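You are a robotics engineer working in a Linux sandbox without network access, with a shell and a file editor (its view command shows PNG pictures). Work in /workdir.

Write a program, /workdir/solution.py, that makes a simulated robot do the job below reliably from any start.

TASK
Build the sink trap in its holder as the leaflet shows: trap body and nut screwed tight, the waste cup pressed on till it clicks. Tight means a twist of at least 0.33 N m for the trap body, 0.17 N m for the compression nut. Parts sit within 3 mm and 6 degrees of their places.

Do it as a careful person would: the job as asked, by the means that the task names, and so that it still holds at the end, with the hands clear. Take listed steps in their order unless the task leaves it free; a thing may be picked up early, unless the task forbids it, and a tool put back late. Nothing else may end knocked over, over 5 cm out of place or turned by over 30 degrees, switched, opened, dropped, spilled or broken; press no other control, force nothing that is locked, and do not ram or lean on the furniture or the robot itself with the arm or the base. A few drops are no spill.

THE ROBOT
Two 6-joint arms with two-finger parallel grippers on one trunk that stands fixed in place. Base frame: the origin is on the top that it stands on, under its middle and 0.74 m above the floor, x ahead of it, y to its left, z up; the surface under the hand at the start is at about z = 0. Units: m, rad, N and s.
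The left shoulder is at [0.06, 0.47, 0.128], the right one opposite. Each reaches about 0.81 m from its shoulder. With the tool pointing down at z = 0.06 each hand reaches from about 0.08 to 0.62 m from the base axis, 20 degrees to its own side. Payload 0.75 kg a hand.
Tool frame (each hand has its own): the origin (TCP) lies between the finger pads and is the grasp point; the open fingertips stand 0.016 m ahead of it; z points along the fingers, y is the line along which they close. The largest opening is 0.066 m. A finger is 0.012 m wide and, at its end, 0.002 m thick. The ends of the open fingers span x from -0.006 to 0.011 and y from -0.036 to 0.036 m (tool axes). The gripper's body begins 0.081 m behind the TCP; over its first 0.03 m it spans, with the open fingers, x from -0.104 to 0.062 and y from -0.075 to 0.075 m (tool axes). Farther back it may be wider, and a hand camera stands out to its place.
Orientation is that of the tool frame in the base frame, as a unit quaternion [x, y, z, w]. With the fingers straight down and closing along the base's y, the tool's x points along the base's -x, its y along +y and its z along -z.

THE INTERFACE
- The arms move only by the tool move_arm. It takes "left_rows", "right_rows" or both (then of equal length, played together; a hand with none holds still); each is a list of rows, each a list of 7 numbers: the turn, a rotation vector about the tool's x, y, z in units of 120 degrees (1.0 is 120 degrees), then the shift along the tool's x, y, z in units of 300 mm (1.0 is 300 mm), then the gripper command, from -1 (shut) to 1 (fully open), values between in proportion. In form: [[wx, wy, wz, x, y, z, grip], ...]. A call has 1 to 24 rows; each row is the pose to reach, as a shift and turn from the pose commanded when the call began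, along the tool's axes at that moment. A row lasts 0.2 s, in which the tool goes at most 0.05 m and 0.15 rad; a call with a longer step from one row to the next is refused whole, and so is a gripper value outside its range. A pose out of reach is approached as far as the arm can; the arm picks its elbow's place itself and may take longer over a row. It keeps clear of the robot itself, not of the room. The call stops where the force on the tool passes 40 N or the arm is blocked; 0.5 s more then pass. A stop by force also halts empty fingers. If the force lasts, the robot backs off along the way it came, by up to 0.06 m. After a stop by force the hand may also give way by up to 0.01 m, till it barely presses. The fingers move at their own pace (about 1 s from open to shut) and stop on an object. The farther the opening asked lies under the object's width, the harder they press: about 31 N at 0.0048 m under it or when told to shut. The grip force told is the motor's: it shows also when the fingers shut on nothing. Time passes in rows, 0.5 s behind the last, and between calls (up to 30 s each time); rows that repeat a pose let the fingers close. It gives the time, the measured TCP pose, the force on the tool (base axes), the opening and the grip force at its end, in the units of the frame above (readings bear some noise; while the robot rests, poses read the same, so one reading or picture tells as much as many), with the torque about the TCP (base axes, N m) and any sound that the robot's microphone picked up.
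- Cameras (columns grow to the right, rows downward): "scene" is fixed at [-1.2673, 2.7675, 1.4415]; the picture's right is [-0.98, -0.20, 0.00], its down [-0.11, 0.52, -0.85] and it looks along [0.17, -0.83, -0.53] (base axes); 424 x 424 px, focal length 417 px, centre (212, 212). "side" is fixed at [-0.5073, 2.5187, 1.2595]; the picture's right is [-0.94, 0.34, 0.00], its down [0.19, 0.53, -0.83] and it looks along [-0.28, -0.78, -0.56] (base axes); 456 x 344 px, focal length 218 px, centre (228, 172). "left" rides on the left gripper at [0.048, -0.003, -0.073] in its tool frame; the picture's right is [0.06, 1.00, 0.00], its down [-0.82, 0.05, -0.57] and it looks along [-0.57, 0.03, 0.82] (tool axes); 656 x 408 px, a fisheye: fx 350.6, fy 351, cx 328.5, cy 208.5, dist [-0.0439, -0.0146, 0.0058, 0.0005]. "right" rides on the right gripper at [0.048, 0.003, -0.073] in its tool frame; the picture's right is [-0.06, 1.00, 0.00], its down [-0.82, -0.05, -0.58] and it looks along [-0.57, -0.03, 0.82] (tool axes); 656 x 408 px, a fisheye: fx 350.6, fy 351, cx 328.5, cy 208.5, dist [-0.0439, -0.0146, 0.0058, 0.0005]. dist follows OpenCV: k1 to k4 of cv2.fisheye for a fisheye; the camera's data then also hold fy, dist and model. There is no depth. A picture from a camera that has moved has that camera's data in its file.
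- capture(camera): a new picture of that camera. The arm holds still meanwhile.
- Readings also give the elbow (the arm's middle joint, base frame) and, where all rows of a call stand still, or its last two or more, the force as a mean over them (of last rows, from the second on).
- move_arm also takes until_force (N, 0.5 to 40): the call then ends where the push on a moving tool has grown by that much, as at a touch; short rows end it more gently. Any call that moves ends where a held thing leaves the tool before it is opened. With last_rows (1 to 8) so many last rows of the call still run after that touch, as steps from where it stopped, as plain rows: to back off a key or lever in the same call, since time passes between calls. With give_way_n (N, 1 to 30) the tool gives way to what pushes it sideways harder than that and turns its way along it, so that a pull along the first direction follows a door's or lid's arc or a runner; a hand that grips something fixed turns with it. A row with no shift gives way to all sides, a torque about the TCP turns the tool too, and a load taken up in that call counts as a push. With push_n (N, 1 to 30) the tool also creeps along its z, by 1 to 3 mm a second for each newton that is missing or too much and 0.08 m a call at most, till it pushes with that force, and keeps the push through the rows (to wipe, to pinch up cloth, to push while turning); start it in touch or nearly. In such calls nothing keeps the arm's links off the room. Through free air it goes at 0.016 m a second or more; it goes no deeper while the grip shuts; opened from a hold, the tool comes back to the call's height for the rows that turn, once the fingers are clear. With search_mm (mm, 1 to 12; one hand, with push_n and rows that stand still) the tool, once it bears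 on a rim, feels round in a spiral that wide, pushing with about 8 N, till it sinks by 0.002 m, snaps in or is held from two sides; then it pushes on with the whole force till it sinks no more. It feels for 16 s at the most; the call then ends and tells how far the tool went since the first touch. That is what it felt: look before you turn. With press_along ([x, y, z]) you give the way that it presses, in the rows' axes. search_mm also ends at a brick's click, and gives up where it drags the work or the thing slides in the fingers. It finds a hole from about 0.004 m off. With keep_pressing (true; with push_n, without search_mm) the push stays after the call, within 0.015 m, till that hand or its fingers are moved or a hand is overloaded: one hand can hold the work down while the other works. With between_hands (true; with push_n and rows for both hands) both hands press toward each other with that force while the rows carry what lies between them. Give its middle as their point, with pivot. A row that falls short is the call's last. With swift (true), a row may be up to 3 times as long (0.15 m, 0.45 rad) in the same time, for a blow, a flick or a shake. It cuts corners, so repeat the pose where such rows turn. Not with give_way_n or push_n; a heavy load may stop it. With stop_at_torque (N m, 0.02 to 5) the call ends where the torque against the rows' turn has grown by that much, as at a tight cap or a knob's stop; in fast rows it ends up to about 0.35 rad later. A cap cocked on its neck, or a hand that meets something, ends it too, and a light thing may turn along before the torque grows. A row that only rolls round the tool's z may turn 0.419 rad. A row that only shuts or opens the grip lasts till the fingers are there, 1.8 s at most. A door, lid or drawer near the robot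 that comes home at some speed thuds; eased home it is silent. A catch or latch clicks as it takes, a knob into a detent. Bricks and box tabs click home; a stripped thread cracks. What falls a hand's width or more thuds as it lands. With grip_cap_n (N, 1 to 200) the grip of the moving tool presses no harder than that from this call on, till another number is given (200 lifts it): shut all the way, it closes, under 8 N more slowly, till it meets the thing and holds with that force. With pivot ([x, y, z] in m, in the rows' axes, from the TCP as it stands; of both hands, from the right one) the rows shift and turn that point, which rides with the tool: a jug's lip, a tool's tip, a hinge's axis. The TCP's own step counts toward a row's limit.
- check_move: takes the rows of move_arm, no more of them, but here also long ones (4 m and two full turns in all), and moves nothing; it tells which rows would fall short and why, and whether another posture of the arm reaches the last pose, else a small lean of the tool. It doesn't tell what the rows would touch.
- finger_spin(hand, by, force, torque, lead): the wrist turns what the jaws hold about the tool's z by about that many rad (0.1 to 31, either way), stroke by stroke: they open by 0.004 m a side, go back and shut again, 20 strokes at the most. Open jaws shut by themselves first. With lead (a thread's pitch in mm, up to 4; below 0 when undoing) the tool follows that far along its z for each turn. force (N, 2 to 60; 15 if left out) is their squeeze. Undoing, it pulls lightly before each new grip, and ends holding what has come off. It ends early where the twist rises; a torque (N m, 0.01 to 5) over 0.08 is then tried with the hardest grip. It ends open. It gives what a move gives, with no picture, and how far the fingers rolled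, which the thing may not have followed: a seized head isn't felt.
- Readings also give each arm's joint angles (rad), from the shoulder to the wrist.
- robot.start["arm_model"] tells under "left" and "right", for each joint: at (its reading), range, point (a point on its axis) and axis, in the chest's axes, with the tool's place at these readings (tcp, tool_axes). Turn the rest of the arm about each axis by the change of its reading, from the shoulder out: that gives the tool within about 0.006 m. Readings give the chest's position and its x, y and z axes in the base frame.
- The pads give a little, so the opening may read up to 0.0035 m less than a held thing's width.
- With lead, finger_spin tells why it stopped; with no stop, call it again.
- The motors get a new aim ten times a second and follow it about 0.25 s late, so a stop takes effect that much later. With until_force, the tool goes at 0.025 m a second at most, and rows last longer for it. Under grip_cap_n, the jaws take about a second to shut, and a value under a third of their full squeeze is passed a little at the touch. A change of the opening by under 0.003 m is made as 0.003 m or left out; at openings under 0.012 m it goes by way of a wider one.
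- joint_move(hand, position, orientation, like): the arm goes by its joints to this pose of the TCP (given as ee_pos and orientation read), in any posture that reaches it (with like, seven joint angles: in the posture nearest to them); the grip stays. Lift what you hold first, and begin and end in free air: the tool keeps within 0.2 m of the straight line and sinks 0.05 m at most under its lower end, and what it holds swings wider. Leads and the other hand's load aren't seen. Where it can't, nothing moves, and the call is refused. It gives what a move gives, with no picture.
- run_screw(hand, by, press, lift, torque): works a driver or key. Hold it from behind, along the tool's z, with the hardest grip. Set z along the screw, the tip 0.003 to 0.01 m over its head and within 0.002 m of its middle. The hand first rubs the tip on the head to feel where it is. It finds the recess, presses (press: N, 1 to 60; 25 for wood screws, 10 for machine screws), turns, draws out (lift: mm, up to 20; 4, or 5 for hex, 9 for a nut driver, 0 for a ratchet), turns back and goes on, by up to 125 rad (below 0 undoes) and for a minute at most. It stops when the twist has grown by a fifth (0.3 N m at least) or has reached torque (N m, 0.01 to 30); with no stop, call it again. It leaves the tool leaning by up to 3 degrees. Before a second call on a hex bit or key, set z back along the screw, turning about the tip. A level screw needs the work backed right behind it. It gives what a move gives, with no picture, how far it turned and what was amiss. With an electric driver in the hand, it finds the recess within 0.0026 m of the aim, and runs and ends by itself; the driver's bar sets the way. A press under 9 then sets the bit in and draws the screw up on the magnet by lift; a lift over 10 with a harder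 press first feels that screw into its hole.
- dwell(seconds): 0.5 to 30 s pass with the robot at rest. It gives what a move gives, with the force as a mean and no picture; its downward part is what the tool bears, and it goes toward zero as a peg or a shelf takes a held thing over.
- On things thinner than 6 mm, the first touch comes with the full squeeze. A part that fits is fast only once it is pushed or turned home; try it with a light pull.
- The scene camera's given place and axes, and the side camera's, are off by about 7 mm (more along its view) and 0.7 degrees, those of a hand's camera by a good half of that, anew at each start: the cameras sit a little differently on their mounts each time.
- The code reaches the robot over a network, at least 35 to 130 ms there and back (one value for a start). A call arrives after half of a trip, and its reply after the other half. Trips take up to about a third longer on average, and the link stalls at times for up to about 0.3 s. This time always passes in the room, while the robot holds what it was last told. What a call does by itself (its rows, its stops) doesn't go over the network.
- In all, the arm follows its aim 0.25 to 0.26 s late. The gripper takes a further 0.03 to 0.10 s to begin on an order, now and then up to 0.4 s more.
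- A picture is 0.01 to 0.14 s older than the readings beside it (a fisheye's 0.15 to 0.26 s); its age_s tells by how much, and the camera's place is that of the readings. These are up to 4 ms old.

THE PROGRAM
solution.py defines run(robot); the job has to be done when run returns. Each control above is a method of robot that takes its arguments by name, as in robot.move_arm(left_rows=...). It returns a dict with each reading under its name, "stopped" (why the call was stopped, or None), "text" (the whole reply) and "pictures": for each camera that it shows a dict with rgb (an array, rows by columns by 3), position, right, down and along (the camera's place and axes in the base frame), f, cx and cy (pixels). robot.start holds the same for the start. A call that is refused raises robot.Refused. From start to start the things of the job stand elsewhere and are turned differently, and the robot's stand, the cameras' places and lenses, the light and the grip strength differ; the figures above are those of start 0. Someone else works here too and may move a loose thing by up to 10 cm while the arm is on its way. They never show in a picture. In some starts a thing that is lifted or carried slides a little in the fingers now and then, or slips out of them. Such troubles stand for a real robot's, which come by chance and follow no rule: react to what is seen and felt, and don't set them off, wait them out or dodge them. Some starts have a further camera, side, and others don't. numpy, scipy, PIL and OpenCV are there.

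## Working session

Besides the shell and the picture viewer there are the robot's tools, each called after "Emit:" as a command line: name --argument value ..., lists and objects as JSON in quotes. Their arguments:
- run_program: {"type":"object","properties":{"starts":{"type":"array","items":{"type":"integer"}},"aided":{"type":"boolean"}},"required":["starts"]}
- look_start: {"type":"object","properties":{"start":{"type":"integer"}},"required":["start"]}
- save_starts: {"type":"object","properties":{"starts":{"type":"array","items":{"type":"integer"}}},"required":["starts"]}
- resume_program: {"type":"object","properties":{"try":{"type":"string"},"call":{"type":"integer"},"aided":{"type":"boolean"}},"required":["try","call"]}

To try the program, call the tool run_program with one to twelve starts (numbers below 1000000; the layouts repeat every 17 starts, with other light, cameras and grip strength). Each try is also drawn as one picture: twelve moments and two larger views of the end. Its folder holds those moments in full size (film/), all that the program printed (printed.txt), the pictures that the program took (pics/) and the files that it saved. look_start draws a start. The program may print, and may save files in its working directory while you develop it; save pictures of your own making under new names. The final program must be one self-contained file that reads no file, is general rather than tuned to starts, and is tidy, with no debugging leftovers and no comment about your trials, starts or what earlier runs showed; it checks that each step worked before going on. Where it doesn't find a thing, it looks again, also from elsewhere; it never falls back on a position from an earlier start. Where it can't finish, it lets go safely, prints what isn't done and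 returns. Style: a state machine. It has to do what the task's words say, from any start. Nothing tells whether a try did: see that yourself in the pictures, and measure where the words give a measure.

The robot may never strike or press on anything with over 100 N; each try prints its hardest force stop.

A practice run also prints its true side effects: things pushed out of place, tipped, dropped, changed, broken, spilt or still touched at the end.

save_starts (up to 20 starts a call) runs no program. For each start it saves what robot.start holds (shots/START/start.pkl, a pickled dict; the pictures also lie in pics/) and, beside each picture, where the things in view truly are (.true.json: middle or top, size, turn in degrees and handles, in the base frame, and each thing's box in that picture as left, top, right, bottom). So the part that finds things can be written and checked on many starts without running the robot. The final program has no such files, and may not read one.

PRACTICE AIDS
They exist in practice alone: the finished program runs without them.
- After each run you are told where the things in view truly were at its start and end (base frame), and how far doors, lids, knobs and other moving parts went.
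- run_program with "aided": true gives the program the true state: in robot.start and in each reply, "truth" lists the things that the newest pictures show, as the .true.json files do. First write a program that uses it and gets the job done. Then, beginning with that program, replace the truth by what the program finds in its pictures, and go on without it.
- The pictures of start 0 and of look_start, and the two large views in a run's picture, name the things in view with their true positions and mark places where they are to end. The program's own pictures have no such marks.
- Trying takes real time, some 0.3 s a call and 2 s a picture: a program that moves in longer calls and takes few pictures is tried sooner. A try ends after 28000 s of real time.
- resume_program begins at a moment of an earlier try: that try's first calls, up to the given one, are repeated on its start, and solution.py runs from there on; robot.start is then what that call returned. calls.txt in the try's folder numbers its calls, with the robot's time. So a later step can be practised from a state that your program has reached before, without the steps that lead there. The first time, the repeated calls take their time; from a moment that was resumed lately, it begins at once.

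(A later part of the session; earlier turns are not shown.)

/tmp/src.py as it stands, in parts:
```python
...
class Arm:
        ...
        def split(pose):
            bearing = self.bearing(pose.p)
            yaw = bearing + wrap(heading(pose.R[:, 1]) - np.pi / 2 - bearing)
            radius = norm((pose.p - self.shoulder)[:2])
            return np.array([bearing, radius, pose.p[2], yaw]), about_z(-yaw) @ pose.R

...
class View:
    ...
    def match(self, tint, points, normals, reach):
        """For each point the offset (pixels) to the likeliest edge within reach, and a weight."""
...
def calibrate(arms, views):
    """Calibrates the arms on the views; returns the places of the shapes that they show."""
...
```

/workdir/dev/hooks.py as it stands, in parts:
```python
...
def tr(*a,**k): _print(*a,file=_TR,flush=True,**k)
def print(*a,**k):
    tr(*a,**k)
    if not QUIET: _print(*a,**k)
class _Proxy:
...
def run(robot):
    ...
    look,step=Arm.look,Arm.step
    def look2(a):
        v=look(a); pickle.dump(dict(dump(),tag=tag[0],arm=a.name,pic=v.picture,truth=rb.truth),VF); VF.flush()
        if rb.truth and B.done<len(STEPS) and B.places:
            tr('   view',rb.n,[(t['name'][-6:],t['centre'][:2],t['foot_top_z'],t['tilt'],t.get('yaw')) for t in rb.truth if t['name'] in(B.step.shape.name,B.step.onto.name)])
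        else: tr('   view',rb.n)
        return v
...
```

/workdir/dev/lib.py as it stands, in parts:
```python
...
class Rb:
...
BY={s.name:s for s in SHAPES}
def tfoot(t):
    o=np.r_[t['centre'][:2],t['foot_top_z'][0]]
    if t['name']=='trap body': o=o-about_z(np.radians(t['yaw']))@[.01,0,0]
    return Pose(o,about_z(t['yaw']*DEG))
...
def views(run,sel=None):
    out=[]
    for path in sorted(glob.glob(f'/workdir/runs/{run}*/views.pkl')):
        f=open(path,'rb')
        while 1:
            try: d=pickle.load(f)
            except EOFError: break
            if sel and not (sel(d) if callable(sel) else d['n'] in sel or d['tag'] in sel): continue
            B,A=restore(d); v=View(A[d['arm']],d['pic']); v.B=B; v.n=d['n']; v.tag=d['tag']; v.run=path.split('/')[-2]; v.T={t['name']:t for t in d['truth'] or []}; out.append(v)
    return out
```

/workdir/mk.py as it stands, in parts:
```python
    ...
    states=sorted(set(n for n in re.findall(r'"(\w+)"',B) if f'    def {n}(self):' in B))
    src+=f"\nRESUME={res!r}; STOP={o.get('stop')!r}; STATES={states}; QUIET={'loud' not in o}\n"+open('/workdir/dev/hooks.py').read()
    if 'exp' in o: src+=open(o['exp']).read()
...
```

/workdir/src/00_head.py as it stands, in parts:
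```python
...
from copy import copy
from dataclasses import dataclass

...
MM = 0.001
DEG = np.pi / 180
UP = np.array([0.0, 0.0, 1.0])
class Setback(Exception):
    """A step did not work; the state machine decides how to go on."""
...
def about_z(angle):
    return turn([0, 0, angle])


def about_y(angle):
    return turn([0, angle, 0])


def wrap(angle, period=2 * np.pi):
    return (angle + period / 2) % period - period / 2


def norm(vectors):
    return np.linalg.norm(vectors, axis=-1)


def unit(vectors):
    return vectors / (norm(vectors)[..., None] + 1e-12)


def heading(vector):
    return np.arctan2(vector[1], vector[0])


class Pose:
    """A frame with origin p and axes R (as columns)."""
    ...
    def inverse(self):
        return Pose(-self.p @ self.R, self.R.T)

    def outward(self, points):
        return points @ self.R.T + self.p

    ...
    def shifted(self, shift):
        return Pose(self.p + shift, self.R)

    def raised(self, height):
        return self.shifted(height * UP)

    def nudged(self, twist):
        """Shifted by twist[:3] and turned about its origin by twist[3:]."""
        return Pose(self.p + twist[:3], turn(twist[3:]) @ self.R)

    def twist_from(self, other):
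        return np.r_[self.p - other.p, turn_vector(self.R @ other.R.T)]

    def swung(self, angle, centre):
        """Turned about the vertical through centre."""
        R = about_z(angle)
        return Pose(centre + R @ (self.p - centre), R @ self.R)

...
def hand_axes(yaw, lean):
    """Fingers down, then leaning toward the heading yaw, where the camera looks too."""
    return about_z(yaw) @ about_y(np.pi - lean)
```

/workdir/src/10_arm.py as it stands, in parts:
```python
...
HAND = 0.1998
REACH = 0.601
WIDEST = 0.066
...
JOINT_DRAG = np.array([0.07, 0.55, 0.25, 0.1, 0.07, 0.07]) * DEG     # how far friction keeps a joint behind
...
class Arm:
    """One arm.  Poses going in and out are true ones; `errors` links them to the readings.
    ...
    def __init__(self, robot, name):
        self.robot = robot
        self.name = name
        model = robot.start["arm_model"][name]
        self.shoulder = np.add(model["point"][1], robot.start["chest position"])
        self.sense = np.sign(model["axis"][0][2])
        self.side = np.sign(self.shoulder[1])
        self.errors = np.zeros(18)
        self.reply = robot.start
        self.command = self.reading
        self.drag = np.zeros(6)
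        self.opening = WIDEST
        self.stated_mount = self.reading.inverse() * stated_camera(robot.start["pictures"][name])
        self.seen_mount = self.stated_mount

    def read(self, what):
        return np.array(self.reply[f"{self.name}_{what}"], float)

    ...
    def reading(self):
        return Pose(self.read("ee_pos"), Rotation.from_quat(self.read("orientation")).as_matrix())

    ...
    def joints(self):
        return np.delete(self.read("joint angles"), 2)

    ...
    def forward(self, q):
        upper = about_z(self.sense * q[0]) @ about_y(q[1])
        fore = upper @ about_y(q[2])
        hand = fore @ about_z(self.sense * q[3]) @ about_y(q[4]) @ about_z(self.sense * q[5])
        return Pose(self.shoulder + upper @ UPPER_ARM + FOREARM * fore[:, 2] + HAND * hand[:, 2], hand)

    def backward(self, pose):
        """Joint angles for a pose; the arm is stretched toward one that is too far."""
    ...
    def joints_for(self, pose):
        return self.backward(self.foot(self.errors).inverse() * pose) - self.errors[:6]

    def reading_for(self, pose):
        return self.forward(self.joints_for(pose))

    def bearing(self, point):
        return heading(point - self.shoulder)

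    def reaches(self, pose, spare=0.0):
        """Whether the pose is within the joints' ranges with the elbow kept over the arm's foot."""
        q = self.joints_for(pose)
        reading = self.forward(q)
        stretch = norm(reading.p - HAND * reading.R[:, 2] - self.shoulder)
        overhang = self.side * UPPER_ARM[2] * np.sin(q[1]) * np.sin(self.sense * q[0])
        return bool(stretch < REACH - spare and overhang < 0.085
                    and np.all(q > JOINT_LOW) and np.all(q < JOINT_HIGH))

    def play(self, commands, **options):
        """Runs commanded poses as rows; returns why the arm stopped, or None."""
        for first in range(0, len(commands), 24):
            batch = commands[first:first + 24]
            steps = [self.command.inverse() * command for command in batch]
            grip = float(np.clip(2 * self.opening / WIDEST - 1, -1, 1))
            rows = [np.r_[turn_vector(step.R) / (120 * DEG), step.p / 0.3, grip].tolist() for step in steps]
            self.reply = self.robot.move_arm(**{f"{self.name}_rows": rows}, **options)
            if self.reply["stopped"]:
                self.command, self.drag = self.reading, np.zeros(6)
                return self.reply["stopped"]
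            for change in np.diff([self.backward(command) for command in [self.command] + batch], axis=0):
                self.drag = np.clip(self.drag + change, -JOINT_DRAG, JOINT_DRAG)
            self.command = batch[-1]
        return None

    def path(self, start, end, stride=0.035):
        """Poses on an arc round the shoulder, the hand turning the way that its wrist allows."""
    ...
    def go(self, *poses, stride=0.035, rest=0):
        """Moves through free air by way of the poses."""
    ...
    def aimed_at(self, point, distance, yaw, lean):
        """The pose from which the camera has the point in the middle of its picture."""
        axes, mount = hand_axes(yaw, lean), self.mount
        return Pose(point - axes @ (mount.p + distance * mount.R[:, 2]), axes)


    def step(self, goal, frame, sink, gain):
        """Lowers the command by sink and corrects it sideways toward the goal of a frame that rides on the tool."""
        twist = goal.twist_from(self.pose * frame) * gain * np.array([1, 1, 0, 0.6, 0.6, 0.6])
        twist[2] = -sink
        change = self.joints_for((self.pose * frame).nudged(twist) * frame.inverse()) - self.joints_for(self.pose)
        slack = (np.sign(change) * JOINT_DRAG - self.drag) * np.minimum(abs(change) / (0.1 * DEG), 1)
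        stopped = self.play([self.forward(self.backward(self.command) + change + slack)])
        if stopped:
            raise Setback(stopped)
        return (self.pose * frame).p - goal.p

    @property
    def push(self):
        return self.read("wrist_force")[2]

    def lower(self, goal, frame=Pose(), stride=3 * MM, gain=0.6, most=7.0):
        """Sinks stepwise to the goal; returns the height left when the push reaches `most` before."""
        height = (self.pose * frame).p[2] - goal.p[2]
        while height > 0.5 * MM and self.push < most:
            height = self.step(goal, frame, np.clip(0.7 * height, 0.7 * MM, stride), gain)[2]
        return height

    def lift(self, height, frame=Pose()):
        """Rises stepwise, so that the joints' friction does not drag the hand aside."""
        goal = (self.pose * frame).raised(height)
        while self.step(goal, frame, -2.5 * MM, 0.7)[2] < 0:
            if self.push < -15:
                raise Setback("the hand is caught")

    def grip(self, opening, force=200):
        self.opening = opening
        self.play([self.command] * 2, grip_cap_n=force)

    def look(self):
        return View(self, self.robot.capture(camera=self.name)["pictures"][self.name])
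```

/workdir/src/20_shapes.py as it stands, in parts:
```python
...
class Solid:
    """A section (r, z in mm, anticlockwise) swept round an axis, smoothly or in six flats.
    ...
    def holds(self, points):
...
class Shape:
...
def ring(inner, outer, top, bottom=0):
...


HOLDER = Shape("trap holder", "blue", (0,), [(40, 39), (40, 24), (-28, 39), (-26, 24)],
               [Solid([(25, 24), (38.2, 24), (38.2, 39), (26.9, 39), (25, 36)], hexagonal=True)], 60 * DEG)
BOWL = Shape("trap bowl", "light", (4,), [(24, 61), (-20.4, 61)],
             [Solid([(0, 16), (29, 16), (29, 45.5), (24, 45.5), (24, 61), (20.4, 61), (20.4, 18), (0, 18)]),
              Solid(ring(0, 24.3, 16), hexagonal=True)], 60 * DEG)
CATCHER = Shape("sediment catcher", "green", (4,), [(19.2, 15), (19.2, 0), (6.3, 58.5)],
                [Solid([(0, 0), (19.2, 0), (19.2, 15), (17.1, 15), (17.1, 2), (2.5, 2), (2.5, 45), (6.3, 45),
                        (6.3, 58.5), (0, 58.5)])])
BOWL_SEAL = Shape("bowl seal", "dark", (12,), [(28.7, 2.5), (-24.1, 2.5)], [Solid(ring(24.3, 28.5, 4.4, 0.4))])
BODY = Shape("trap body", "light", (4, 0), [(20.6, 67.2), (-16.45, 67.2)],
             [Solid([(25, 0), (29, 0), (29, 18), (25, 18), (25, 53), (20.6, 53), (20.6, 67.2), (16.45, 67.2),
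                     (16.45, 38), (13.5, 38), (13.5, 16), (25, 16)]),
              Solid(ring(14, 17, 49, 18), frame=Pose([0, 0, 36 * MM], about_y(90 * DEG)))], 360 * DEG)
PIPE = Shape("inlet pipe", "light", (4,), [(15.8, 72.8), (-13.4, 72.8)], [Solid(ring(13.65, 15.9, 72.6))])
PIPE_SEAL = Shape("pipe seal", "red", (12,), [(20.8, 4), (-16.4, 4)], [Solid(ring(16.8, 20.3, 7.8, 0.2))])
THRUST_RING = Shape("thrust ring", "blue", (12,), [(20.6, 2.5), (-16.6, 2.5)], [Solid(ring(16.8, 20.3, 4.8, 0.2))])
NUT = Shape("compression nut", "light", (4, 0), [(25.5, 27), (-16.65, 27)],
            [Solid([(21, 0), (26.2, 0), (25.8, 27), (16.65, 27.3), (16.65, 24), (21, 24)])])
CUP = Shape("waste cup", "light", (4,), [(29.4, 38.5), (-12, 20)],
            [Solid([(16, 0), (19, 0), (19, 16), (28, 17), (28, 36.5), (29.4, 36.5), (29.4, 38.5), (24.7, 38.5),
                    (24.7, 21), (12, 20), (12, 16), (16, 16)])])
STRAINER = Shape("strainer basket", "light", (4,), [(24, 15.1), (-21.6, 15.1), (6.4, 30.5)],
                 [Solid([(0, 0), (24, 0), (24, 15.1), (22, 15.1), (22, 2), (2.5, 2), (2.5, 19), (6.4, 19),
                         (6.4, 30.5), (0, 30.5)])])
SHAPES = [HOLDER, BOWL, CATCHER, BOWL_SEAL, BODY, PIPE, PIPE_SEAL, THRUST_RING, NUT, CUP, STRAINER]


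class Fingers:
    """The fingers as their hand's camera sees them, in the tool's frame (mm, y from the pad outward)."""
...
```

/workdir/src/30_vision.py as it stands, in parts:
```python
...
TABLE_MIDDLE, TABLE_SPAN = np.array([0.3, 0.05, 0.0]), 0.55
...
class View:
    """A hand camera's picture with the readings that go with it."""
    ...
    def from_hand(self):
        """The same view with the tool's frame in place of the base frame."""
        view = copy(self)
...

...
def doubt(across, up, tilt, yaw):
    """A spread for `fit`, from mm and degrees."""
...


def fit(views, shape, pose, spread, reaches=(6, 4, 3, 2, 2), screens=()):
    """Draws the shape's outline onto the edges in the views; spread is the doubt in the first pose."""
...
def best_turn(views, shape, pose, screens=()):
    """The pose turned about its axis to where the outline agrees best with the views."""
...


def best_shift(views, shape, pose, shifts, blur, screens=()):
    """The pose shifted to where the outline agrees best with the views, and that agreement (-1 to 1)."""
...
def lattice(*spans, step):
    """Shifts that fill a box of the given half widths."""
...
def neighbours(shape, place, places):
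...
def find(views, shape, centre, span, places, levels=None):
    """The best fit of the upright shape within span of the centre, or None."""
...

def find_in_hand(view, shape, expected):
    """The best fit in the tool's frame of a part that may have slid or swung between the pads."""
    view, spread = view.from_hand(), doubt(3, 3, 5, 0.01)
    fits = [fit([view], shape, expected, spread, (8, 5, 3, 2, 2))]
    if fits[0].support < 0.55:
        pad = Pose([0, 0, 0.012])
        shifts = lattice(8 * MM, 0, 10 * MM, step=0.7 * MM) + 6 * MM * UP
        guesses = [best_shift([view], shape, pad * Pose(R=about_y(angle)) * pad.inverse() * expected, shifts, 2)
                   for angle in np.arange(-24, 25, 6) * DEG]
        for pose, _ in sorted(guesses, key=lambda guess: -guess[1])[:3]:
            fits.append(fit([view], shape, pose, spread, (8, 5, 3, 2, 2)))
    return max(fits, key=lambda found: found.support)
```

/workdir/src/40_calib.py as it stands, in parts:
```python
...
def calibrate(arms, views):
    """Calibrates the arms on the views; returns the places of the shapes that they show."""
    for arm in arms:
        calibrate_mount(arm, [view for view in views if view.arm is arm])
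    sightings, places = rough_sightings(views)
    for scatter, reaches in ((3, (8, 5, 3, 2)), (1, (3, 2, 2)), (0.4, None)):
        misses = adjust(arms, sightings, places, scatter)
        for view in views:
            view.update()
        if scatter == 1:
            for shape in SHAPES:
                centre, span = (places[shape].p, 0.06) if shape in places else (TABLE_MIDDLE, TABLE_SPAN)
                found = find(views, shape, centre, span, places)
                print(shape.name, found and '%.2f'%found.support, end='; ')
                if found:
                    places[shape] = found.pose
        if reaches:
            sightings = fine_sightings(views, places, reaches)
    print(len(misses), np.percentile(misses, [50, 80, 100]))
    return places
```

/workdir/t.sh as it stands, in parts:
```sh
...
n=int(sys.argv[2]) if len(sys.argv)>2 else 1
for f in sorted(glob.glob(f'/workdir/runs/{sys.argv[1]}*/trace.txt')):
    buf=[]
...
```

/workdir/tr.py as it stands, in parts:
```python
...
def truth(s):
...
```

```bash
cd /workdir; cp -r src /tmp/src_draft; python3 - <<'P'
s=open('src/20_shapes.py').read()
a=s.index('BOWL = Shape('); b=s.index('SHAPES = [')
s=s[:a]+'''BOWL = Shape("trap bowl", "light", (4,), [(24, 61), (-20.4, 61)],
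             [Solid([(0, 15.8), (29, 15.8), (29, 45.3), (24, 45.3), (24, 60.7), (22.3, 62.4), (20.5, 61), (20.5, 18),
                     (0, 18)]),
              Solid(ring(0, 24.3, 16), hexagonal=True)], 60 * DEG)
CATCHER = Shape("sediment catcher", "green", (4,), [(19.2, 15), (19.2, 0), (6.3, 58.5)],
                [Solid([(0, 0), (19.2, 0), (19.2, 15), (17.1, 15), (17.1, 2), (2.5, 2), (2.5, 45), (6.3, 45),
                        (6.3, 58.5), (0, 58.5)])])
BOWL_SEAL = Shape("bowl seal", "dark", (12,), [(28.7, 2.5), (-24.1, 2.5)], [Solid(ring(24.3, 28.5, 4.4, 0.4))])
BODY = Shape("trap body", "light", (4, 0), [(20.6, 67.2), (-16.45, 67.2)],
             [Solid([(25, 0), (29, 0), (29, 17.8), (25, 17.8), (25, 52), (20.6, 52), (20.6, 66.4), (18.6, 68),
                     (16.5, 66.4), (16.5, 38), (13.5, 38), (13.5, 35), (20, 35), (20, 16), (25, 16)]),
              Solid([(13.5, 22), (16, 22), (16, 41), (17, 41), (17, 49), (13.5, 49)],
                    frame=Pose([0, 0, 36 * MM], about_y(90 * DEG)))], 360 * DEG)
PIPE = Shape("inlet pipe", "light", (4,), [(15.8, 72.8), (-13.4, 72.8)],
             [Solid([(13.6, 0), (16, 0), (16, 71.7), (14.8, 73), (13.6, 73)])])
PIPE_SEAL = Shape("pipe seal", "red", (12,), [(20.8, 4), (-16.4, 4)], [Solid(ring(16.8, 20.3, 7.8, 0.2))])
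THRUST_RING = Shape("thrust ring", "blue", (12,), [(20.6, 2.5), (-16.6, 2.5)], [Solid(ring(16.8, 20.3, 4.8, 0.2))])
NUT = Shape("compression nut", "light", (4, 0), [(25.5, 27), (-16.65, 27)],
            [Solid([(21, 0), (26.2, 0), (26.1, 25.5), (24.5, 27.5), (16.8, 27.5), (17.3, 25), (21, 25)])])
CUP = Shape("waste cup", "light", (4,), [(29.4, 38.5), (-12, 21)],
            [Solid([(16.5, 0), (20, 0), (20, 16.3), (28.6, 16.3), (28.6, 36), (29.5, 38.4), (28.6, 39), (26.2, 38.7),
                    (24.9, 37), (24.9, 21), (11.8, 21), (11.8, 16.3), (16.5, 16.3)])])
STRAINER = Shape("strainer basket", "light", (4,), [(24, 15), (-21.6, 15), (6.4, 30.5)],
                 [Solid([(0, 0), (24, 0), (24, 14.6), (22.2, 14.6), (22.2, 2), (2.5, 2), (2.5, 19), (6.5, 19),
                         (6.4, 30.3), (0, 31)])])
'''+s[b:]
open('src/20_shapes.py','w').write(s)

s=open('src/30_vision.py').read()
a=s.index('def find_in_hand')
s=s[:a]+'''def seek(views, shape, pose, across, up, tilt=0.01, screens=()):
    """The best fit of the shape within so many mm of the pose."""
    shifts = lattice(across * MM, across * MM, up * MM, step=MM)
    pose, _ = best_shift(views, shape, pose, shifts, 1.5, screens)
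    return fit(views, shape, pose, doubt(2, min(up, 2) + 0.01, tilt, 3 if shape.period else 0.01), screens=screens)


def find_in_hand(view, shape, expected):
    """The best fit in the tool's frame of a part that may have slid or swung between the pads."""
    view, pad = view.from_hand(), Pose([0, 0, 0.012])
    shifts = lattice(9 * MM, 0, 9 * MM, step=0.7 * MM) + 5 * MM * UP
    guesses = [best_shift([view], shape, pad * Pose(R=about_y(angle)) * pad.inverse() * expected, shifts, 2)
               for angle in np.arange(-24, 25, 4) * DEG]
    starts = [expected] + [pose for pose, _ in sorted(guesses, key=lambda guess: -guess[1])[:3]]
    return max((fit([view], shape, pose, doubt(3, 3, 5, 5), (8, 5, 3, 2, 2)) for pose in starts),
               key=lambda found: found.support)
'''
open('src/30_vision.py','w').write(s)

s=open('src/10_arm.py').read()
a=s.index('\n\n    def step(self')
s=s[:a]+'''
    def step(self, goal, frame, sink, gain):
        """Lowers the command by sink and corrects it sideways toward the goal of a frame that rides on the tool."""
        twist = goal.twist_from(self.pose * frame) * gain * np.array([1, 1, 0, 0.6, 0.6, 0.6])
        twist[2] = -sink
        change = self.joints_for((self.pose * frame).nudged(twist) * frame.inverse()) - self.joints_for(self.pose)
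        slack = (np.sign(change) * JOINT_DRAG - self.drag) * np.minimum(abs(change) / (0.1 * DEG), 1)
        stopped = self.play([self.forward(self.backward(self.command) + change + slack)])
        if stopped:
            raise Setback(stopped)
        return (self.pose * frame).p - goal.p

    @property
    def push(self):
        return self.read("wrist_force")[2]

    def lower(self, goal, frame=Pose(), stride=3 * MM, gain=0.6, most=9.0):
        """Sinks stepwise to the goal; returns the height left where it is held up before."""
        heights = [(self.pose * frame).p[2] - goal.p[2]]
        while heights[-1] > 0.5 * MM and self.push < most:
            heights.append(self.step(goal, frame, np.clip(0.7 * heights[-1], 0.7 * MM, stride), gain)[2])
            if len(heights) > 12 and heights[-12] - heights[-1] < 0.5 * MM:
                break
        return heights[-1]

    def lift(self, height, frame=Pose()):
        """Rises stepwise, so that the joints' friction does not drag the hand aside."""
        goal = (self.pose * frame).raised(height)
        for _ in range(40):
            if self.step(goal, frame, -2.5 * MM, 0.7)[2] >= 0:
                return
        raise Setback("the hand does not rise")

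    def grip(self, opening, force=200):
        self.opening = opening
        self.play([self.command] * 2, grip_cap_n=force)

    def look(self, close_up=True):
        return View(self, self.robot.capture(camera=self.name)["pictures"][self.name], close_up)
'''
s=s.replace('''        stretch = norm(reading.p - HAND * reading.R[:, 2] - self.shoulder)
''','''        wrist = reading.p - HAND * reading.R[:, 2] - self.shoulder
''').replace('''return bool(stretch < REACH - spare and overhang''','''return bool(norm(wrist) < REACH - spare and norm(wrist[:2]) > 0.1 and overhang''')
s=s.replace('''            if self.reply["stopped"]:
                self.command, self.drag''','''            self.clicks += "snap" in self.reply["text"] or "click" in self.reply["text"]
            if self.reply["stopped"]:
                self.command, self.drag''').replace('''        self.opening = WIDEST
        self.stated''','''        self.opening = WIDEST
        self.clicks = 0
        self.stated''')
open('src/10_arm.py','w').write(s)
P
cat > src/50_plan.py <<'P'


# ---------------------------------------------------------------- planning

@dataclass
class Step:
    """One picture of the leaflet.  Lengths are in mm; heights are those of the part's foot over the table."""

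    shape: Shape
    onto: Shape         # the part whose rim it has to meet
    entry: float        # the height at which it meets that rim
    rest: float         # the height to which it sinks by its weight
    seat: float         # the height at which it ends
    width: float        # between the fingers
    tips: float         # the fingertips over its foot
    squeeze: float      # N
    wall: float = 0     # the radius at which a ring is pinched
    torque: float = 0   # N m, if it is screwed
    ledge: tuple = ()   # where the fingertips can press it home: their gap, and their height over its foot
    press: float = 12   # N, the most with which they do

    @property
    def opening(self):
        return min(WIDEST, (self.width + 12) * MM)


STEPS = [
    Step(BOWL, HOLDER, entry=39, rest=25, seat=25, width=58, tips=27, squeeze=25),
    Step(CATCHER, BOWL, entry=87, rest=41, seat=41, width=13, tips=47, squeeze=20),
    Step(BOWL_SEAL, BOWL, entry=87, rest=71, seat=71, width=4, tips=1, squeeze=15, wall=26.3, ledge=(51, 5)),
    Step(BODY, BOWL, entry=87, rest=82, seat=76, width=41, tips=55, squeeze=25, torque=0.42),
    Step(PIPE, BODY, entry=144, rest=114, seat=114, width=32, tips=45, squeeze=20),
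    Step(PIPE_SEAL, PIPE, entry=187, rest=144, seat=144, width=4, tips=2, squeeze=15, wall=18.4, ledge=(35, 8)),
    Step(THRUST_RING, PIPE, entry=187, rest=152, seat=152, width=4, tips=1, squeeze=15, wall=18.4, ledge=(35, 5)),
    Step(NUT, PIPE, entry=187, rest=140, seat=134, width=52, tips=7, squeeze=25, torque=0.25),
    Step(CUP, PIPE, entry=187, rest=174, seat=171, width=58, tips=19, squeeze=25, ledge=(28, 21), press=36),
    Step(STRAINER, CUP, entry=210, rest=192, seat=192, width=13, tips=20, squeeze=20),
]
FINGER_POINTS = np.array([(x, side * y, z) for side in (1, -1) for x, y, z in (
    (4, 2, 16), (14, 14, -12), (-11, 4, -12), (24, 35, -35), (-20, 6, -35), (24, 42, -60))]) * MM
HAND_POINTS = np.array([(x, y, z) for x in (-104, -70, -35, 0, 30, 62) for y in (-75, -38, 0, 38, 75)
                        for z in (-81, -125)] + [(55, y, -68) for y in (-20, 20)]
                       + [(x, 0, z) for x in (-45, 45) for z in (-160, -200)]) * MM
HOVER = 0.02    # how far over a rim a part or the fingertips wait for a last look


def tips_at(point, yaw, lean, aside=0.0):
    """The hand's pose with the lowest edge of its fingertips at the point, or so far aside of it."""
    axes = hand_axes(yaw, lean)
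    return Pose(point - axes @ [(2 + 8 * np.sin(lean)) * MM, aside, 16 * MM], axes)


def clearance(pose, opening, places, but=None, load=np.zeros((0, 3))):
    """The distance of the hand and its load from the parts, the mast and the ground beyond the parts.

    That ground is kept clear of for the leaflet and whatever else stands there.
    """
    hand = pose.outward(HAND_POINTS)
    fingers = FINGER_POINTS + np.sign(FINGER_POINTS) * [0, opening / 2, 0]
    points = np.vstack([hand, pose.outward(fingers), pose.outward(load)])
    feet = np.array([place.p for place in places.values()] + [[0.33, -0.3, 0]])
    x, y, z = points.T
    gaps = [hand[:, 2] - 0.008,
            np.maximum(feet[:, 0].max() + 0.07 + 0.35 * z - x, z - 0.28),
            np.maximum(y - feet[:, 1].min() + 0.07, z - 0.085),
            np.hypot(x - 0.03, y) - 0.06]
    for shape, place in places.items():
        if shape is not but:
            gaps.append(np.maximum(norm((points - place.p)[:, :2]) - shape.radius, z - place.p[2] - shape.height))
    return np.concatenate(gaps).min()


def plan_view(arm, point, distance, swing, places):
    """A free pose that has the point in view, from as near that distance and side as can be, or None."""
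    options = sorted((abs(lean - 15) + abs(more) + 500 * farther, lean, swing + more, distance + farther)
                     for lean in range(-30, 50, 5) for more in np.sign(swing) * np.array([0, 25, 50, 75, -20])
                     for farther in (0, 0.04, 0.08, 0.14))
    poses = (arm.aimed_at(point, far, arm.bearing(point) + angle * DEG, lean * DEG) for _, lean, angle, far in options)
    return next((pose for pose in poses if arm.reaches(pose, 0.003) and clearance(pose, WIDEST, places) > 0.02), None)


def plan_grasp(arms, step, places):
    """The arm and the grasp with which the part can be both picked up and set, leaning as little as can be."""
    point = places[step.shape].p + step.tips * MM * UP
    above = np.r_[places[step.onto].p[:2], (step.entry + step.tips) * MM + HOVER + 0.01]
    options = []
    for arm in (arm for arm in arms if arm.side * point[1] > -0.1):
        for lean, aside in product(np.arange(0, 51, 5) * DEG, {step.wall * MM, -step.wall * MM}):
            if not arm.reaches(tips_at(above, arm.bearing(above), lean, aside), 0.003):
                continue
            for swing in np.arange(-135, 136, 15) * DEG:
                grasp = tips_at(point, arm.bearing(point) + swing, lean, aside)
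                room = clearance(grasp, step.opening, places, step.shape)
                if room > 0 and arm.reaches(grasp, 0.01) and arm.reaches(grasp.raised(0.12), 0.005):
                    across_rest = abs(grasp.R[0, 1]) ** 4 if step.wall else 0
                    options.append((lean + 0.1 * abs(swing) + 40 * max(0.025 - room, 0) + across_rest, arm, grasp))
    if not options:
        raise Setback("no free grasp is in reach")
    return min(options, key=lambda option: option[0])[1:]


def plan_stroke(arms, point, places, sweeps):
    """The arm and the poses for a clockwise sweep (degrees) of the fingertips about the vertical through the point."""
    loose = {shape: place for shape, place in places.items() if shape is HOLDER or norm((place.p - point)[:2]) > 0.02}
    options = []
    for arm, lean, sweep in product(arms, range(0, 36, 5), sweeps):
        poses = [tips_at(point, arm.bearing(point) + (sweep / 2 - angle) * DEG, lean * DEG)
                 for angle in range(0, sweep + 1, 8)]
        if all(arm.reaches(pose.raised(HOVER), 0.003) and clearance(pose, WIDEST, loose) > 0 for pose in poses):
            options.append((lean - sweep / 10 + norm(point - arm.shoulder), arm, poses))
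    if not options:
        raise Setback("the trap is out of reach")
    return min(options, key=lambda option: option[0])[1:]
P
cat > src/60_builder.py <<'P'


# ----------------------------------------------------------- state machine

SURVEY = [(0.27, 0.28, 0, -15), (0.30, 0.40, -60, -15), (0.30, 0.24, 70, -20), (0.24, 0.24, 100, -15),
          (0.28, 0.25, -90, 0), (0.22, 0.10, -20, -10)]     # x, y, yaw and lean of the left hand
SEARCH_SPOTS = np.array([(x, y, 0) for x in (0.2, 0.4) for y in (-0.27, -0.08, 0.12, 0.32)])
RETRY_SHIFTS = np.array([(0, 0, 0), (0, 0, 0), (2.5, 0, 0), (-2.5, 0, 0), (0, 2.5, 0), (0, -2.5, 0)]) * MM
PITCH = 3 * MM
PATIENCE = 10   # setbacks for one part


class Builder:
    """Each state is a method that returns the next state's name or raises a Setback."""

    def __init__(self, robot):
        self.robot = robot
        self.arms = [Arm(robot, name) for name in ("left", "right")]
        self.arm = self.arms[0]
        self.places = {}        # where each thing was last seen
        self.done = 0           # steps of the leaflet
        self.setbacks = 0
        self.misses = 0         # of the rim, with the part now in hand
        self.fastened = False
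        self.grasp = None
        self.held = None        # the part in the tool's frame
        self.goal = None        # the part as it meets the rim

    def run(self, state="survey"):
        while state:
            try:
                state = getattr(self, state)()
            except (Setback, self.robot.Refused) as setback:
                print(f"{self.step.shape.name}, {state}: {setback}")
                self.setbacks += 1
                state = None if state == "give_up" else "recover" if self.setbacks < PATIENCE else "give_up"
        if self.done < len(STEPS):
            print("Not done:", ", ".join(step.shape.name for step in STEPS[self.done:]))

    @property
    def step(self):
        return STEPS[min(self.done, len(STEPS) - 1)]

    @property
    def stack(self):
        return [HOLDER] + [step.shape for step in STEPS[:self.done]]

    def on_axis(self, height):
        return np.r_[self.places[self.step.onto].p[:2], height * MM]

    # Moving and looking.

    def travel(self, goal, rest=2):
        """Takes the hand up, across and down, as low as clears everything on the way."""
        arm, here = self.arm, self.arm.pose
        carried = self.step.shape if self.held else None
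        load = self.held.outward(carried.edges[::9, 0]) if carried else np.zeros((0, 3))

        def room(pose):
            return clearance(pose, arm.opening, self.places, carried, load)

        least = min(0.02, room(here), room(goal)) - 0.002
        for height in max(here.p[2], goal.p[2]) + np.arange(0, 0.25, 0.02):
            up, over = (pose.raised(height - pose.p[2]) for pose in (here, goal))
            if min(map(room, arm.path(up, over, stride=0.015))) > least:
                break
        arm.go(up, over, goal, rest=rest)

    def park(self):
        self.travel(Pose([0.27, self.arm.side * 0.33, 0.2], hand_axes(-self.arm.side * 0.5, 0)), rest=0)

    def use(self, arm):
        if arm is not self.arm:
            self.park()
            self.arm = arm

    def use_nearest(self, point):
        self.use(min(self.arms, key=lambda arm: norm(point - arm.shoulder)))

    def look_at(self, point, distance, close_up=True):
        views = []
        for swing in (-28, 28):
            pose = plan_view(self.arm, point, distance, swing + 7 * (self.setbacks % 3), self.places)
            if pose:
                self.travel(pose)
                views.append(self.arm.look(close_up))
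        return views

    def holding(self):
        return self.held is not None and self.arm.gap > 0.3 * self.step.width * MM

    def measure(self):
        """Looks at the part in the hand."""
        if not self.holding():
            raise Setback("the hand is empty")
        view = self.arm.look()
        found = find_in_hand(view, self.step.shape, self.held)
        tr('held', self.arm.gap, round(found.support, 2), found.pose.twist_from(self.held) / doubt(1, 1, 1, 1))
        if found.support > 0.3:
            self.held = found.pose
        return view

    def withdraw(self):
        """Lifts the open fingers clear of the trap."""
        step, arm = self.step, self.arm
        top = max(step.entry * MM, step.rest * MM + step.shape.height) + 0.016
        arm.lift(np.clip(top - arm.pose.p[2], 0.004, 0.02))
        arm.go(arm.pose.raised(max(top + HOVER - arm.pose.p[2], 0.01)), stride=0.012)
        arm.opening = WIDEST

    # The states.

    def survey(self):
        """Looks over the table with both hands and calibrates them."""
        tours = {arm: [Pose([x, arm.side * y, 0.2], hand_axes(arm.side * yaw * DEG, lean * DEG))
                       for x, y, yaw, lean in SURVEY] for arm in self.arms}
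        for arm in self.arms:
            arm.go(tours[arm][0])
        views = []
        for arm in self.arms:
            for pose in filter(arm.reaches, tours[arm]):
                arm.go(pose, rest=2)
                views.append(arm.look(close_up=False))
            spots, scores = max((search([view], HOLDER, TABLE_MIDDLE, 0.3, 0, 2 * MM) for view in views[-2:]),
                                key=lambda result: result[1].max())
            holder = spots[np.argmax(scores)] + HOLDER.crown
            for swing, least_lean, distance in ((-50, 0, 0.2), (0, 25, 0.27), (50, 0, 0.2), (0, -15, 0.17)):
                poses = [arm.aimed_at(holder, distance, arm.bearing(holder) + swing * DEG, lean * DEG)
                         for lean in range(least_lean, 50, 5)]
                poses = [pose.raised(max(0.12 - pose.p[2], 0)) for pose in poses]
                for pose in [pose for pose in poses if arm.reaches(pose, 0.005)][:1]:
                    arm.go(pose, rest=2)
                    views.append(arm.look(close_up=False))
            self.arm = arm
            self.park()
        self.places = calibrate(self.arms, views)
        return "locate"

    def locate(self):
        """Takes a close look at where the next part was last seen."""
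        shape = self.step.shape
        if shape not in self.places:
            return "search"
        place = self.places[shape]
        self.use_nearest(place.p)
        views = self.look_at(place.p + shape.height / 2 * UP, 0.18)
        screens = neighbours(shape, place, self.places)
        found = seek(views, shape, place, 5, 5, screens=screens)
        found = seek(views, shape, best_turn(views, shape, found.pose, screens), 1, 1, screens=screens)
        tr('locate', round(found.support, 2), found.count, found.pose.twist_from(place) / doubt(1, 1, 1, 1), round(found.pose.yaw / DEG))
        if found.support < 0.45:
            return "search"
        self.places[shape] = found.pose
        return "pick"

    def search(self):
        """Looks for a missing part: round its last place, then all over the table."""
        shape = self.step.shape
        self.setbacks += 1
        last = self.places.pop(shape, Pose(TABLE_MIDDLE)).p * [1, 1, 0]
        for spot in [last, *sorted(SEARCH_SPOTS, key=lambda spot: norm(spot - last))]:
            self.use_nearest(spot)
            found = find(self.look_at(spot, 0.3, close_up=False), shape, spot, 0.15, self.places, (0, 4, 12, 25))
            tr('search', spot, found and (round(found.support, 2), found.pose.p / MM))
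            if found and self.setbacks < PATIENCE:
                self.places[shape] = found.pose
                return "locate"
        return "give_up"

    def pick(self):
        step, shape = self.step, self.step.shape
        arm, grasp = plan_grasp(self.arms, step, self.places)
        self.use(arm)
        rise = shape.height - step.tips * MM + HOVER
        self.travel(grasp.shifted(grasp.R[:, 2] * rise / grasp.R[2, 2]))
        found = seek([arm.look()], shape, self.places[shape], 5, 0)
        shift = found.pose.p - self.places[shape].p
        tr('pick', arm.name, 'lean', round(180 - grasp.tilt / DEG), round(found.support, 2), found.count, shift / MM)
        if found.support < 0.4:
            raise Setback("it is no longer there")
        self.grasp, place = grasp.shifted(shift), self.places[shape].shifted(shift)
        arm.opening = step.opening
        arm.go(self.grasp.raised(rise - 0.005))
        if arm.lower(self.grasp, stride=5 * MM) > 3 * MM:
            raise Setback("the fingers met something")
        arm.grip(0, step.squeeze)
        tr('gap', arm.gap, arm.read("grasp_force"))
        if abs(arm.gap / MM - step.width + 1) > min(3.5, step.width / 2):
            raise Setback("the fingers did not close on it")
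        self.held, self.misses, self.fastened = arm.pose.inverse() * place, 0, False
        arm.lift(0.008, self.held)
        arm.go(self.grasp.raised(0.025), stride=0.01, rest=2)
        self.measure()
        return "carry"

    def carry(self):
        """Brings the part over the trap, upright, and the bowl with its flats along the holder's."""
        step, arm = self.step, self.arm
        entry = self.on_axis(step.entry)
        yaw = arm.bearing(entry) + np.pi / 2 - heading(self.held.R[1])
        if step.shape is BOWL:
            yaw += wrap(self.places[HOLDER].yaw - yaw, BOWL.period)
        self.goal = Pose(entry, about_z(yaw))
        self.travel(self.goal.raised(HOVER + 0.01) * self.held.inverse(), rest=0)
        arm.go(self.goal.raised(HOVER) * self.held.inverse(), rest=1)
        return "align"

    def align(self):
        """Measures both the part and the rim under it, and lowers the part to that rim."""
        step, arm = self.step, self.arm
        view, place = self.measure(), self.places[step.onto]
        screens = [(shape, self.places[shape]) for shape in self.stack if shape is not step.onto]
        found = seek([view], step.onto, place, 4, 0, screens=screens + [(step.shape, arm.pose * self.held)])
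        sight, shift = unit(self.goal.p - view.camera.p), found.pose.p - place.p
        shift -= sight * (shift @ sight)
        tr('target', round(found.support, 2), found.count, shift / MM, round(found.pose.yaw / DEG - place.yaw / DEG, 1))
        if found.support > 0.45 and found.count > 25:
            self.goal = self.goal.shifted(shift)
        self.goal = self.goal.shifted(about_z(heading(sight)) @ RETRY_SHIFTS[self.misses % len(RETRY_SHIFTS)])
        arm.lower(self.goal.raised(0.004), self.held, stride=2.5 * MM)
        before = self.held
        self.measure()
        if norm(self.held.p - before.p) > 2.5 * MM:
            raise Setback("it slid in the fingers")
        return "insert"

    def insert(self):
        """Lowers the part into its place, twisting it to and fro if it sticks.  A ring is only started."""
        step, arm = self.step, self.arm
        depth = (step.tips if step.wall else step.entry - step.rest) * MM
        rest = self.goal.raised(-depth)
        arm.clicks = 0
        arm.lower(self.goal.raised(MM), self.held, stride=1.5 * MM)
        left = arm.lower(rest, self.held, gain=0.2)
        for angle in (5, -5, 10, -10, 15, -15):
            if left < 3 * MM:
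                break
            for _ in range(4):
                arm.step(Pose((arm.pose * self.held).p, about_z(angle * DEG) @ rest.R), self.held, 0, 0.45)
            left = arm.lower(Pose(rest.p, about_z((arm.pose * self.held).yaw)), self.held, gain=0.2)
            tr('twist', angle, left / MM)
        self.measure()
        left = (arm.pose * self.held).p[2] - rest.p[2]
        tr('left', round(left / MM, 1))
        if left > 3.5 * MM:
            self.misses += 1
            raise Setback("it caught on the rim")
        return "release"

    def release(self):
        self.arm.grip(self.step.opening)
        self.held = None
        self.places[self.step.shape] = Pose(self.on_axis(self.step.rest), self.goal.R)
        self.withdraw()
        return "inspect"

    def inspect(self):
        """Looks whether the part sits in its place, and decides what it still needs."""
        step, shape = self.step, self.step.shape
        seat = Pose(self.on_axis(step.seat), self.goal.R)
        views = self.look_at(np.r_[seat.p[:2], max(seat.p[2] + shape.height, step.entry * MM)], 0.17)
        screens = [(other, self.places[other]) for other in self.stack]
        found = seek(views, shape, seat.raised((step.entry - step.seat) / 2 * MM), 3, (step.entry - step.seat) / 2 + 4,
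                     screens=screens)
        found = seek(views, shape, best_turn(views, shape, found.pose, screens), 2, 2, tilt=3, screens=screens)
        off = found.pose.p - seat.p
        tr('inspect', round(found.support, 2), found.count, off / MM, round(found.pose.tilt / DEG, 1), round(found.pose.yaw / DEG))
        if found.support < 0.2 or norm(off[:2]) > 4 * MM:
            return "search"
        self.places[shape] = Pose(found.pose.outward(shape.crown) - shape.crown, about_z(found.pose.yaw))
        if step.torque and not self.fastened:
            return "screw"
        if step.ledge and not self.fastened and (shape is CUP or off[2] > 2.5 * MM):
            return "press"
        if off[2] > 3 * MM:
            self.fastened = False
            raise Setback("it stands too high")
        self.done += 1
        self.setbacks = 0
        return "locate" if self.done < len(STEPS) else "finish"

    def screw(self):
        """Runs the part down its thread in strokes with a light grip, then tightens it with a hard one."""
        step, place = self.step, self.places[self.step.shape]
        arm, poses = plan_stroke(self.arms, place.p + step.tips * MM * UP, self.places, (192, 144, 96, 64))
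        self.use(arm)
        self.travel(poses[0].raised(max(step.entry * MM - place.p[2], step.shape.height) - step.tips * MM + HOVER))
        arm.opening = step.opening
        sinks = np.arange(len(poses)) * PITCH * 8 / 360
        way = max(place.p[2] - step.seat * MM, 0)
        tr('screw', arm.name, len(poses), round(180 - poses[0].tilt / DEG), way / MM)
        snug = False
        for sunk in np.arange(0, 6 * PITCH, sinks[-1]):
            stroke = [pose.raised(-min(sunk + sink, way)) for pose, sink in zip(poses, sinks)]
            arm.lower(stroke[0], stride=4 * MM)
            trim = arm.command.twist_from(arm.reading_for(stroke[0]))
            rows = [arm.reading_for(pose).nudged(trim) for pose in stroke]
            if snug or sunk > way + PITCH:
                self.fastened = self.tighten(place.p)
                if self.fastened:
                    break
            arm.grip(0, 10)
            snug = arm.play(rows[1:], stop_at_torque=0.12) is not None
            tr('stroke', round(arm.pose.p[2] / MM - stroke[-1].p[2] / MM, 1), round(arm.joints[5] / DEG), arm.read("wrist_force"), arm.read("wrist_torque"), arm.gap)
            arm.grip(step.opening)
            reached = np.argmin([norm(row.twist_from(arm.command)[3:]) for row in rows])
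            arm.play([Pose(np.r_[row.p[:2], rows[reached].p[2]], row.R) for row in rows[reached::-1]])
        arm.grip(step.opening)
        self.withdraw()
        if not self.fastened:
            raise Setback("it does not come tight")
        return "inspect"

    def tighten(self, centre):
        """Turns the part on by degrees; returns whether the twist grew to the step's torque."""
        arm = self.arm
        start = arm.command
        arm.play([start.swung(4 * DEG, centre), start])
        idle = arm.read("wrist_torque")[2]
        arm.grip(0)
        tr('idle', idle, arm.read("grasp_force"), arm.gap)
        for angle in range(1, 40):
            if arm.play([start.swung(-angle * DEG, centre)]):
                raise Setback("the fingers slipped off")
            tr('tighten', angle, round(arm.joints[5] / DEG, 1), arm.read("wrist_torque")[2], arm.push)
            if arm.read("wrist_torque")[2] - idle > self.step.torque:
                return True
        arm.grip(self.step.opening)
        arm.play([start.swung(-angle * DEG, centre) for angle in range(35, -1, -5)])
        return False

    def press(self):
        """Presses the part home with the fingertips; the cup has to click."""
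        step, place = self.step, self.places[self.step.shape]
        gap, height = np.array(step.ledge) * MM
        arm, (pose,) = plan_stroke(self.arms, np.r_[place.p[:2], step.seat * MM + height], self.places, (0,))
        clicks, arm.clicks = self.arm.clicks, 0
        self.use(arm)
        arm.opening = gap
        self.travel(pose.raised((step.entry - step.seat) * MM + step.shape.height - height + 0.005))
        left = arm.lower(pose, stride=4 * MM)
        tr('press', arm.name, round(180 - pose.tilt / DEG), left / MM)
        for _ in range(40):
            if clicks or arm.clicks or arm.push > step.press or left < -5 * MM:
                break
            left = arm.step(pose, Pose(), 1.5 * MM, 0.3)[2]
        self.fastened = bool(clicks or arm.clicks) or step.shape is not CUP
        self.withdraw()
        if not self.fastened:
            raise Setback("it did not click")
        return "inspect"

    def recover(self):
        """Gets the hand clear after a setback and takes the step up again where it stands."""
        arm, shape = self.arm, self.step.shape
        if not self.places:
            return "survey"
        if self.holding():
            arm.lift(0.012, self.held)
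            self.measure()
            return "carry"
        if self.held:
            self.places[shape], self.held = Pose((arm.pose * self.held).p * [1, 1, 0]), None
        arm.grip(max(arm.opening, self.step.opening))
        arm.go(arm.pose.raised(0.04), stride=0.012)
        arm.opening = WIDEST
        on_trap = shape in self.places and norm((self.places[shape].p - self.on_axis(0))[:2]) < 0.02
        return "inspect" if on_trap else "locate"

    def give_up(self):
        """Puts back what the hand holds."""
        if self.holding():
            home = self.places[self.step.shape]
            self.travel(home.raised(HOVER) * self.held.inverse())
            self.arm.lower(home, self.held)
        self.arm.grip(max(self.arm.opening, self.step.opening))
        self.held = None
        self.arm.go(self.arm.pose.raised(0.04), stride=0.012)
        self.park()

    def finish(self):
        self.park()
        print("The sink trap is built.")


def run(robot):
    Builder(robot).run()
P
sed -i 's/^from dataclasses import dataclass/from dataclasses import dataclass\nfrom itertools import product/' src/00_head.py
python3 - <<'P'
s=open('dev/hooks.py').read()
s=s.replace("def look2(a):\n        v=look(a);","def look2(a,*r,**k):\n        v=look(a,*r,**k);").replace("pic=v.picture,truth=rb.truth)","pic=v.picture,truth=rb.truth,close=v.close_up)")
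open('dev/hooks.py','w').write(s)
s=open('dev/lib.py').read()
s=s.replace("v=View(A[d['arm']],d['pic'])","v=View(A[d['arm']],d['pic'],d.get('close',False))")
open('dev/lib.py','w').write(s)
P
cat > dev/p1.py <<'P'
from lib import *
st=pickle.load(open('/workdir/shots/0/start.pkl','rb'))
for s in range(17):
    T=truth(s); B=Builder(Rb(st)); B.places={BY[n]:tfoot(t) for n,t in T.items() if n in BY}
    out=[];t0=time.time()
    for k,step in enumerate(STEPS):
        B.done=k
        if step.shape in B.places:
            p=B.places[step.shape].p; a=min(B.arms,key=lambda a:norm(p-a.shoulder))
            vs=[plan_view(a,p+step.shape.height/2*UP,.18,sw,B.places) for sw in(-28,28)]
            d=''.join('!' if v is None else '+' if norm((v*a.mount).p-p)>.23 else '' for v in vs)
            try:
                arm,g=plan_grasp(B.arms,step,B.places)
                d+='%s%d/%d/%d'%(arm.name[0],round(180-g.tilt/DEG),round(wrap(heading(g.R[:,1])-np.pi/2-arm.bearing(p))/DEG),min(99,clearance(g,step.opening,B.places,step.shape)/MM))
                if step.wall: d+='b%d'%(np.arcsin(abs(g.R[0,1]))/DEG)
            except Setback as e: d+='NONE'
            out.append(d)
        B.places[step.shape]=Pose(B.on_axis(step.rest))
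        top=B.on_axis(max(step.seat+step.shape.height/MM,step.entry))
        if any(plan_view(arm,top,.17,sw,B.places) is None for sw in(-28,28)): out.append('NOVIEW')
        if step.torque or step.shape is CUP:
            a,ps=plan_stroke(B.arms,B.on_axis(step.rest+step.tips),B.places,(192,144,96,64) if step.torque else (0,)); out.append('[%s%d:%d]'%(a.name[0],round(180-ps[0].tilt/DEG),len(ps)))
    print(s,*out,'%.0fs'%(time.time()-t0))
P
cd dev; OMP_NUM_THREADS=1 python3 p1.py
```

```text
0 l0/15/27 l0/-45/25 l0/30/37b10 l0/0/99 [l0:25] r25/0/40 r25/-30/34b23 r25/-45/51b18 r25/-75/43 [l0:25] r30/-30/30 [l0:1] r30/-45/38 1s
1 l0/-60/33 l5/-30/28 l0/45/60b11 l5/-45/99 [r0:25] r0/45/37 r0/-30/30b18 r5/105/45b11 r35/-135/31 [r0:25] +r20/-45/22 [r0:1] r5/-45/27 1s
2 l0/15/27 l0/15/24 l0/15/37b19 l0/0/99 [l0:25] r35/0/37 r35/-30/28b16 r35/-45/29b10 r35/-60/41 [l0:25] r40/-30/22 [l5:1] r40/-30/31 1s
3 l0/-75/29 l0/-45/34 l0/75/25b28 l5/-75/99 [l10:25] r15/0/30 NOVIEW r15/-45/26b15 NOVIEW r15/-60/28b12 NOVIEW r20/-105/27 NOVIEW [l10:25] r20/-45/38 NOVIEW [l0:1] r25/-75/43 NOVIEW 1s
4 l0/-60/35 l0/-45/31 l0/30/71b15 l0/0/99 [l0:25] r5/30/24 r5/-30/28b16 r5/-45/64b11 r35/-135/40 [l0:25] +r5/60/15 [l0:1] +r10/-105/29 1s
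5 l0/15/26 l0/30/25 l0/30/28b10 l0/0/99 [l0:25] r25/0/40 r25/-30/35b22 r25/-45/27b17 r25/-105/41 [l0:25] r25/-30/32 [l0:1] r30/-45/36 1s
6 l0/0/27 l0/-15/25 l0/30/37b9 l0/0/99 [l0:25] r20/0/41 r20/-30/38b21 r20/-45/57b16 r30/135/26 [l0:25] r25/-30/34 [l0:1] r25/-45/35 1s
7 l0/-75/27 l0/-45/42 l0/30/32b22 l0/30/99 [l0:25] r5/45/41 r10/-45/26b9 r5/-45/30b23 r15/135/20 [l0:25] +r20/-60/27 [l5:1] r15/-90/37 1s
8 l0/-60/29 l5/-45/39 l0/30/50b16 l10/0/99 [r5:13] r15/-15/26 r15/-30/34b19 r15/-45/25b16 r20/-105/25 [r5:13] +r20/-60/23 [r10:1] r20/-60/26 1s
9 l0/15/27 l0/-30/32 l0/30/60b10 l0/0/99 [l0:25] r25/0/40 r25/-30/25b21 r25/-45/40b15 r25/90/28 [l0:25] r25/-15/27 [l0:1] r30/-30/29 1s
10 l0/-60/32 l0/-45/41 l0/30/37b22 l15/-90/99 [l0:25] r10/-30/27 r10/-45/26b11 r35/-105/30 [l0:25] +r20/-60/24 [l0:1] r15/-90/36 1s
11 l0/-45/25 l0/-30/30 l0/45/37b14 l10/-105/99 [l0:13] r0/45/40 r0/-30/30b21 r0/-60/39b4 r50/-105/21 [l0:13] +r0/60/16 [r0:1] r0/-60/31 1s
12 l0/15/32 l0/0/31 l0/30/59b21 l5/0/99 [r0:25] r0/45/39 r0/-30/30b10 r0/-30/59b20 r30/-135/47 [r0:25] r0/60/16 [r0:1] +r5/-105/27 1s
13 l0/-75/32 l0/-60/41 l0/0/24b33 l0/0/99 [l0:25] r25/0/41 r25/-30/33b18 r25/-45/42b12 r25/-60/47 [l0:25] r30/-30/26 [l0:1] r30/-30/24 1s
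14 l0/-75/30 l0/-45/25 l0/30/70b9 l0/0/99 [l0:25] r25/0/40 r25/-30/34b23 r25/-45/36b18 r25/-90/41 [l0:25] r25/-30/30 [l0:1] r30/-45/38 1s
15 l5/15/30 l5/-30/25 l0/30/37b11 l10/0/99 [l5:13] r20/0/32 r20/-30/26b12 r20/-30/57b22 r30/-135/47 [l10:13] +r25/-45/18 [l15:1] r30/-60/28 1s
16 l0/-60/32 l5/-45/41 l0/30/40b17 l5/0/99 [r0:25] r0/45/26 r0/-30/30b13 r0/-45/32b11 r5/90/17 [r0:25] +r0/60/16 [r0:1] r5/-45/26 1s
```

```bash
cd /workdir; sed -i 's/np.array(\[0, 25, 50, 75, -20\])/np.array([0, 25, 50, 75, -20, -45])/' src/50_plan.py; sed -i "s/^                print(shape.name, found and/                tr(shape.name, found and/; s/^    print(len(misses)/    tr(len(misses)/" src/40_calib.py
cat > c.sh <<'E'
#!/bin/bash
# c.sh RUN [regex of steps] : compact trace
python3 - "$@" <<'P'
import sys,glob,re
pat=sys.argv[2] if len(sys.argv)>2 else '.'
drop=sys.argv[3] if len(sys.argv)>3 else 'zzz'
for f in sorted(glob.glob(f'/workdir/runs/{sys.argv[1]}*/trace.txt')):
    print('\n#####',f.split('/')[-2],end=''); cur=None; L=[l.strip() for l in open(f)]
    for i,l in enumerate(L):
        if l.startswith(('s ','view ')): continue
        m=re.match(r'== (\d+)(\w+) call (\d+)',l)
        if m:
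            if m[1]!=cur and re.fullmatch(pat,m[1]): print(f'\n[{m[1]}]',end='')
            cur=m[1]; l=f'{m[2][:3].upper()}{m[3]}'
        if l.startswith('tighten'): w=l.split(); l=w[3][:5]
        if cur and re.fullmatch(pat,cur) and not re.match(drop,l):
            l=re.sub(r'\[[^\]]*\]',lambda m:'['+' '.join('%g'%round(float(x),1) for x in m[0][1:-1].split())+']' if re.fullmatch(r'[-\d\. e\[\]+]+',m[0]) else m[0],l)
            print(' '+re.sub(r'\b0\.','.',l)[:200].replace('; the commanded pose is now the measured one',''),end='')
print()
P
E
chmod +x c.sh; ./mk.py
```

```text
(no output)
```

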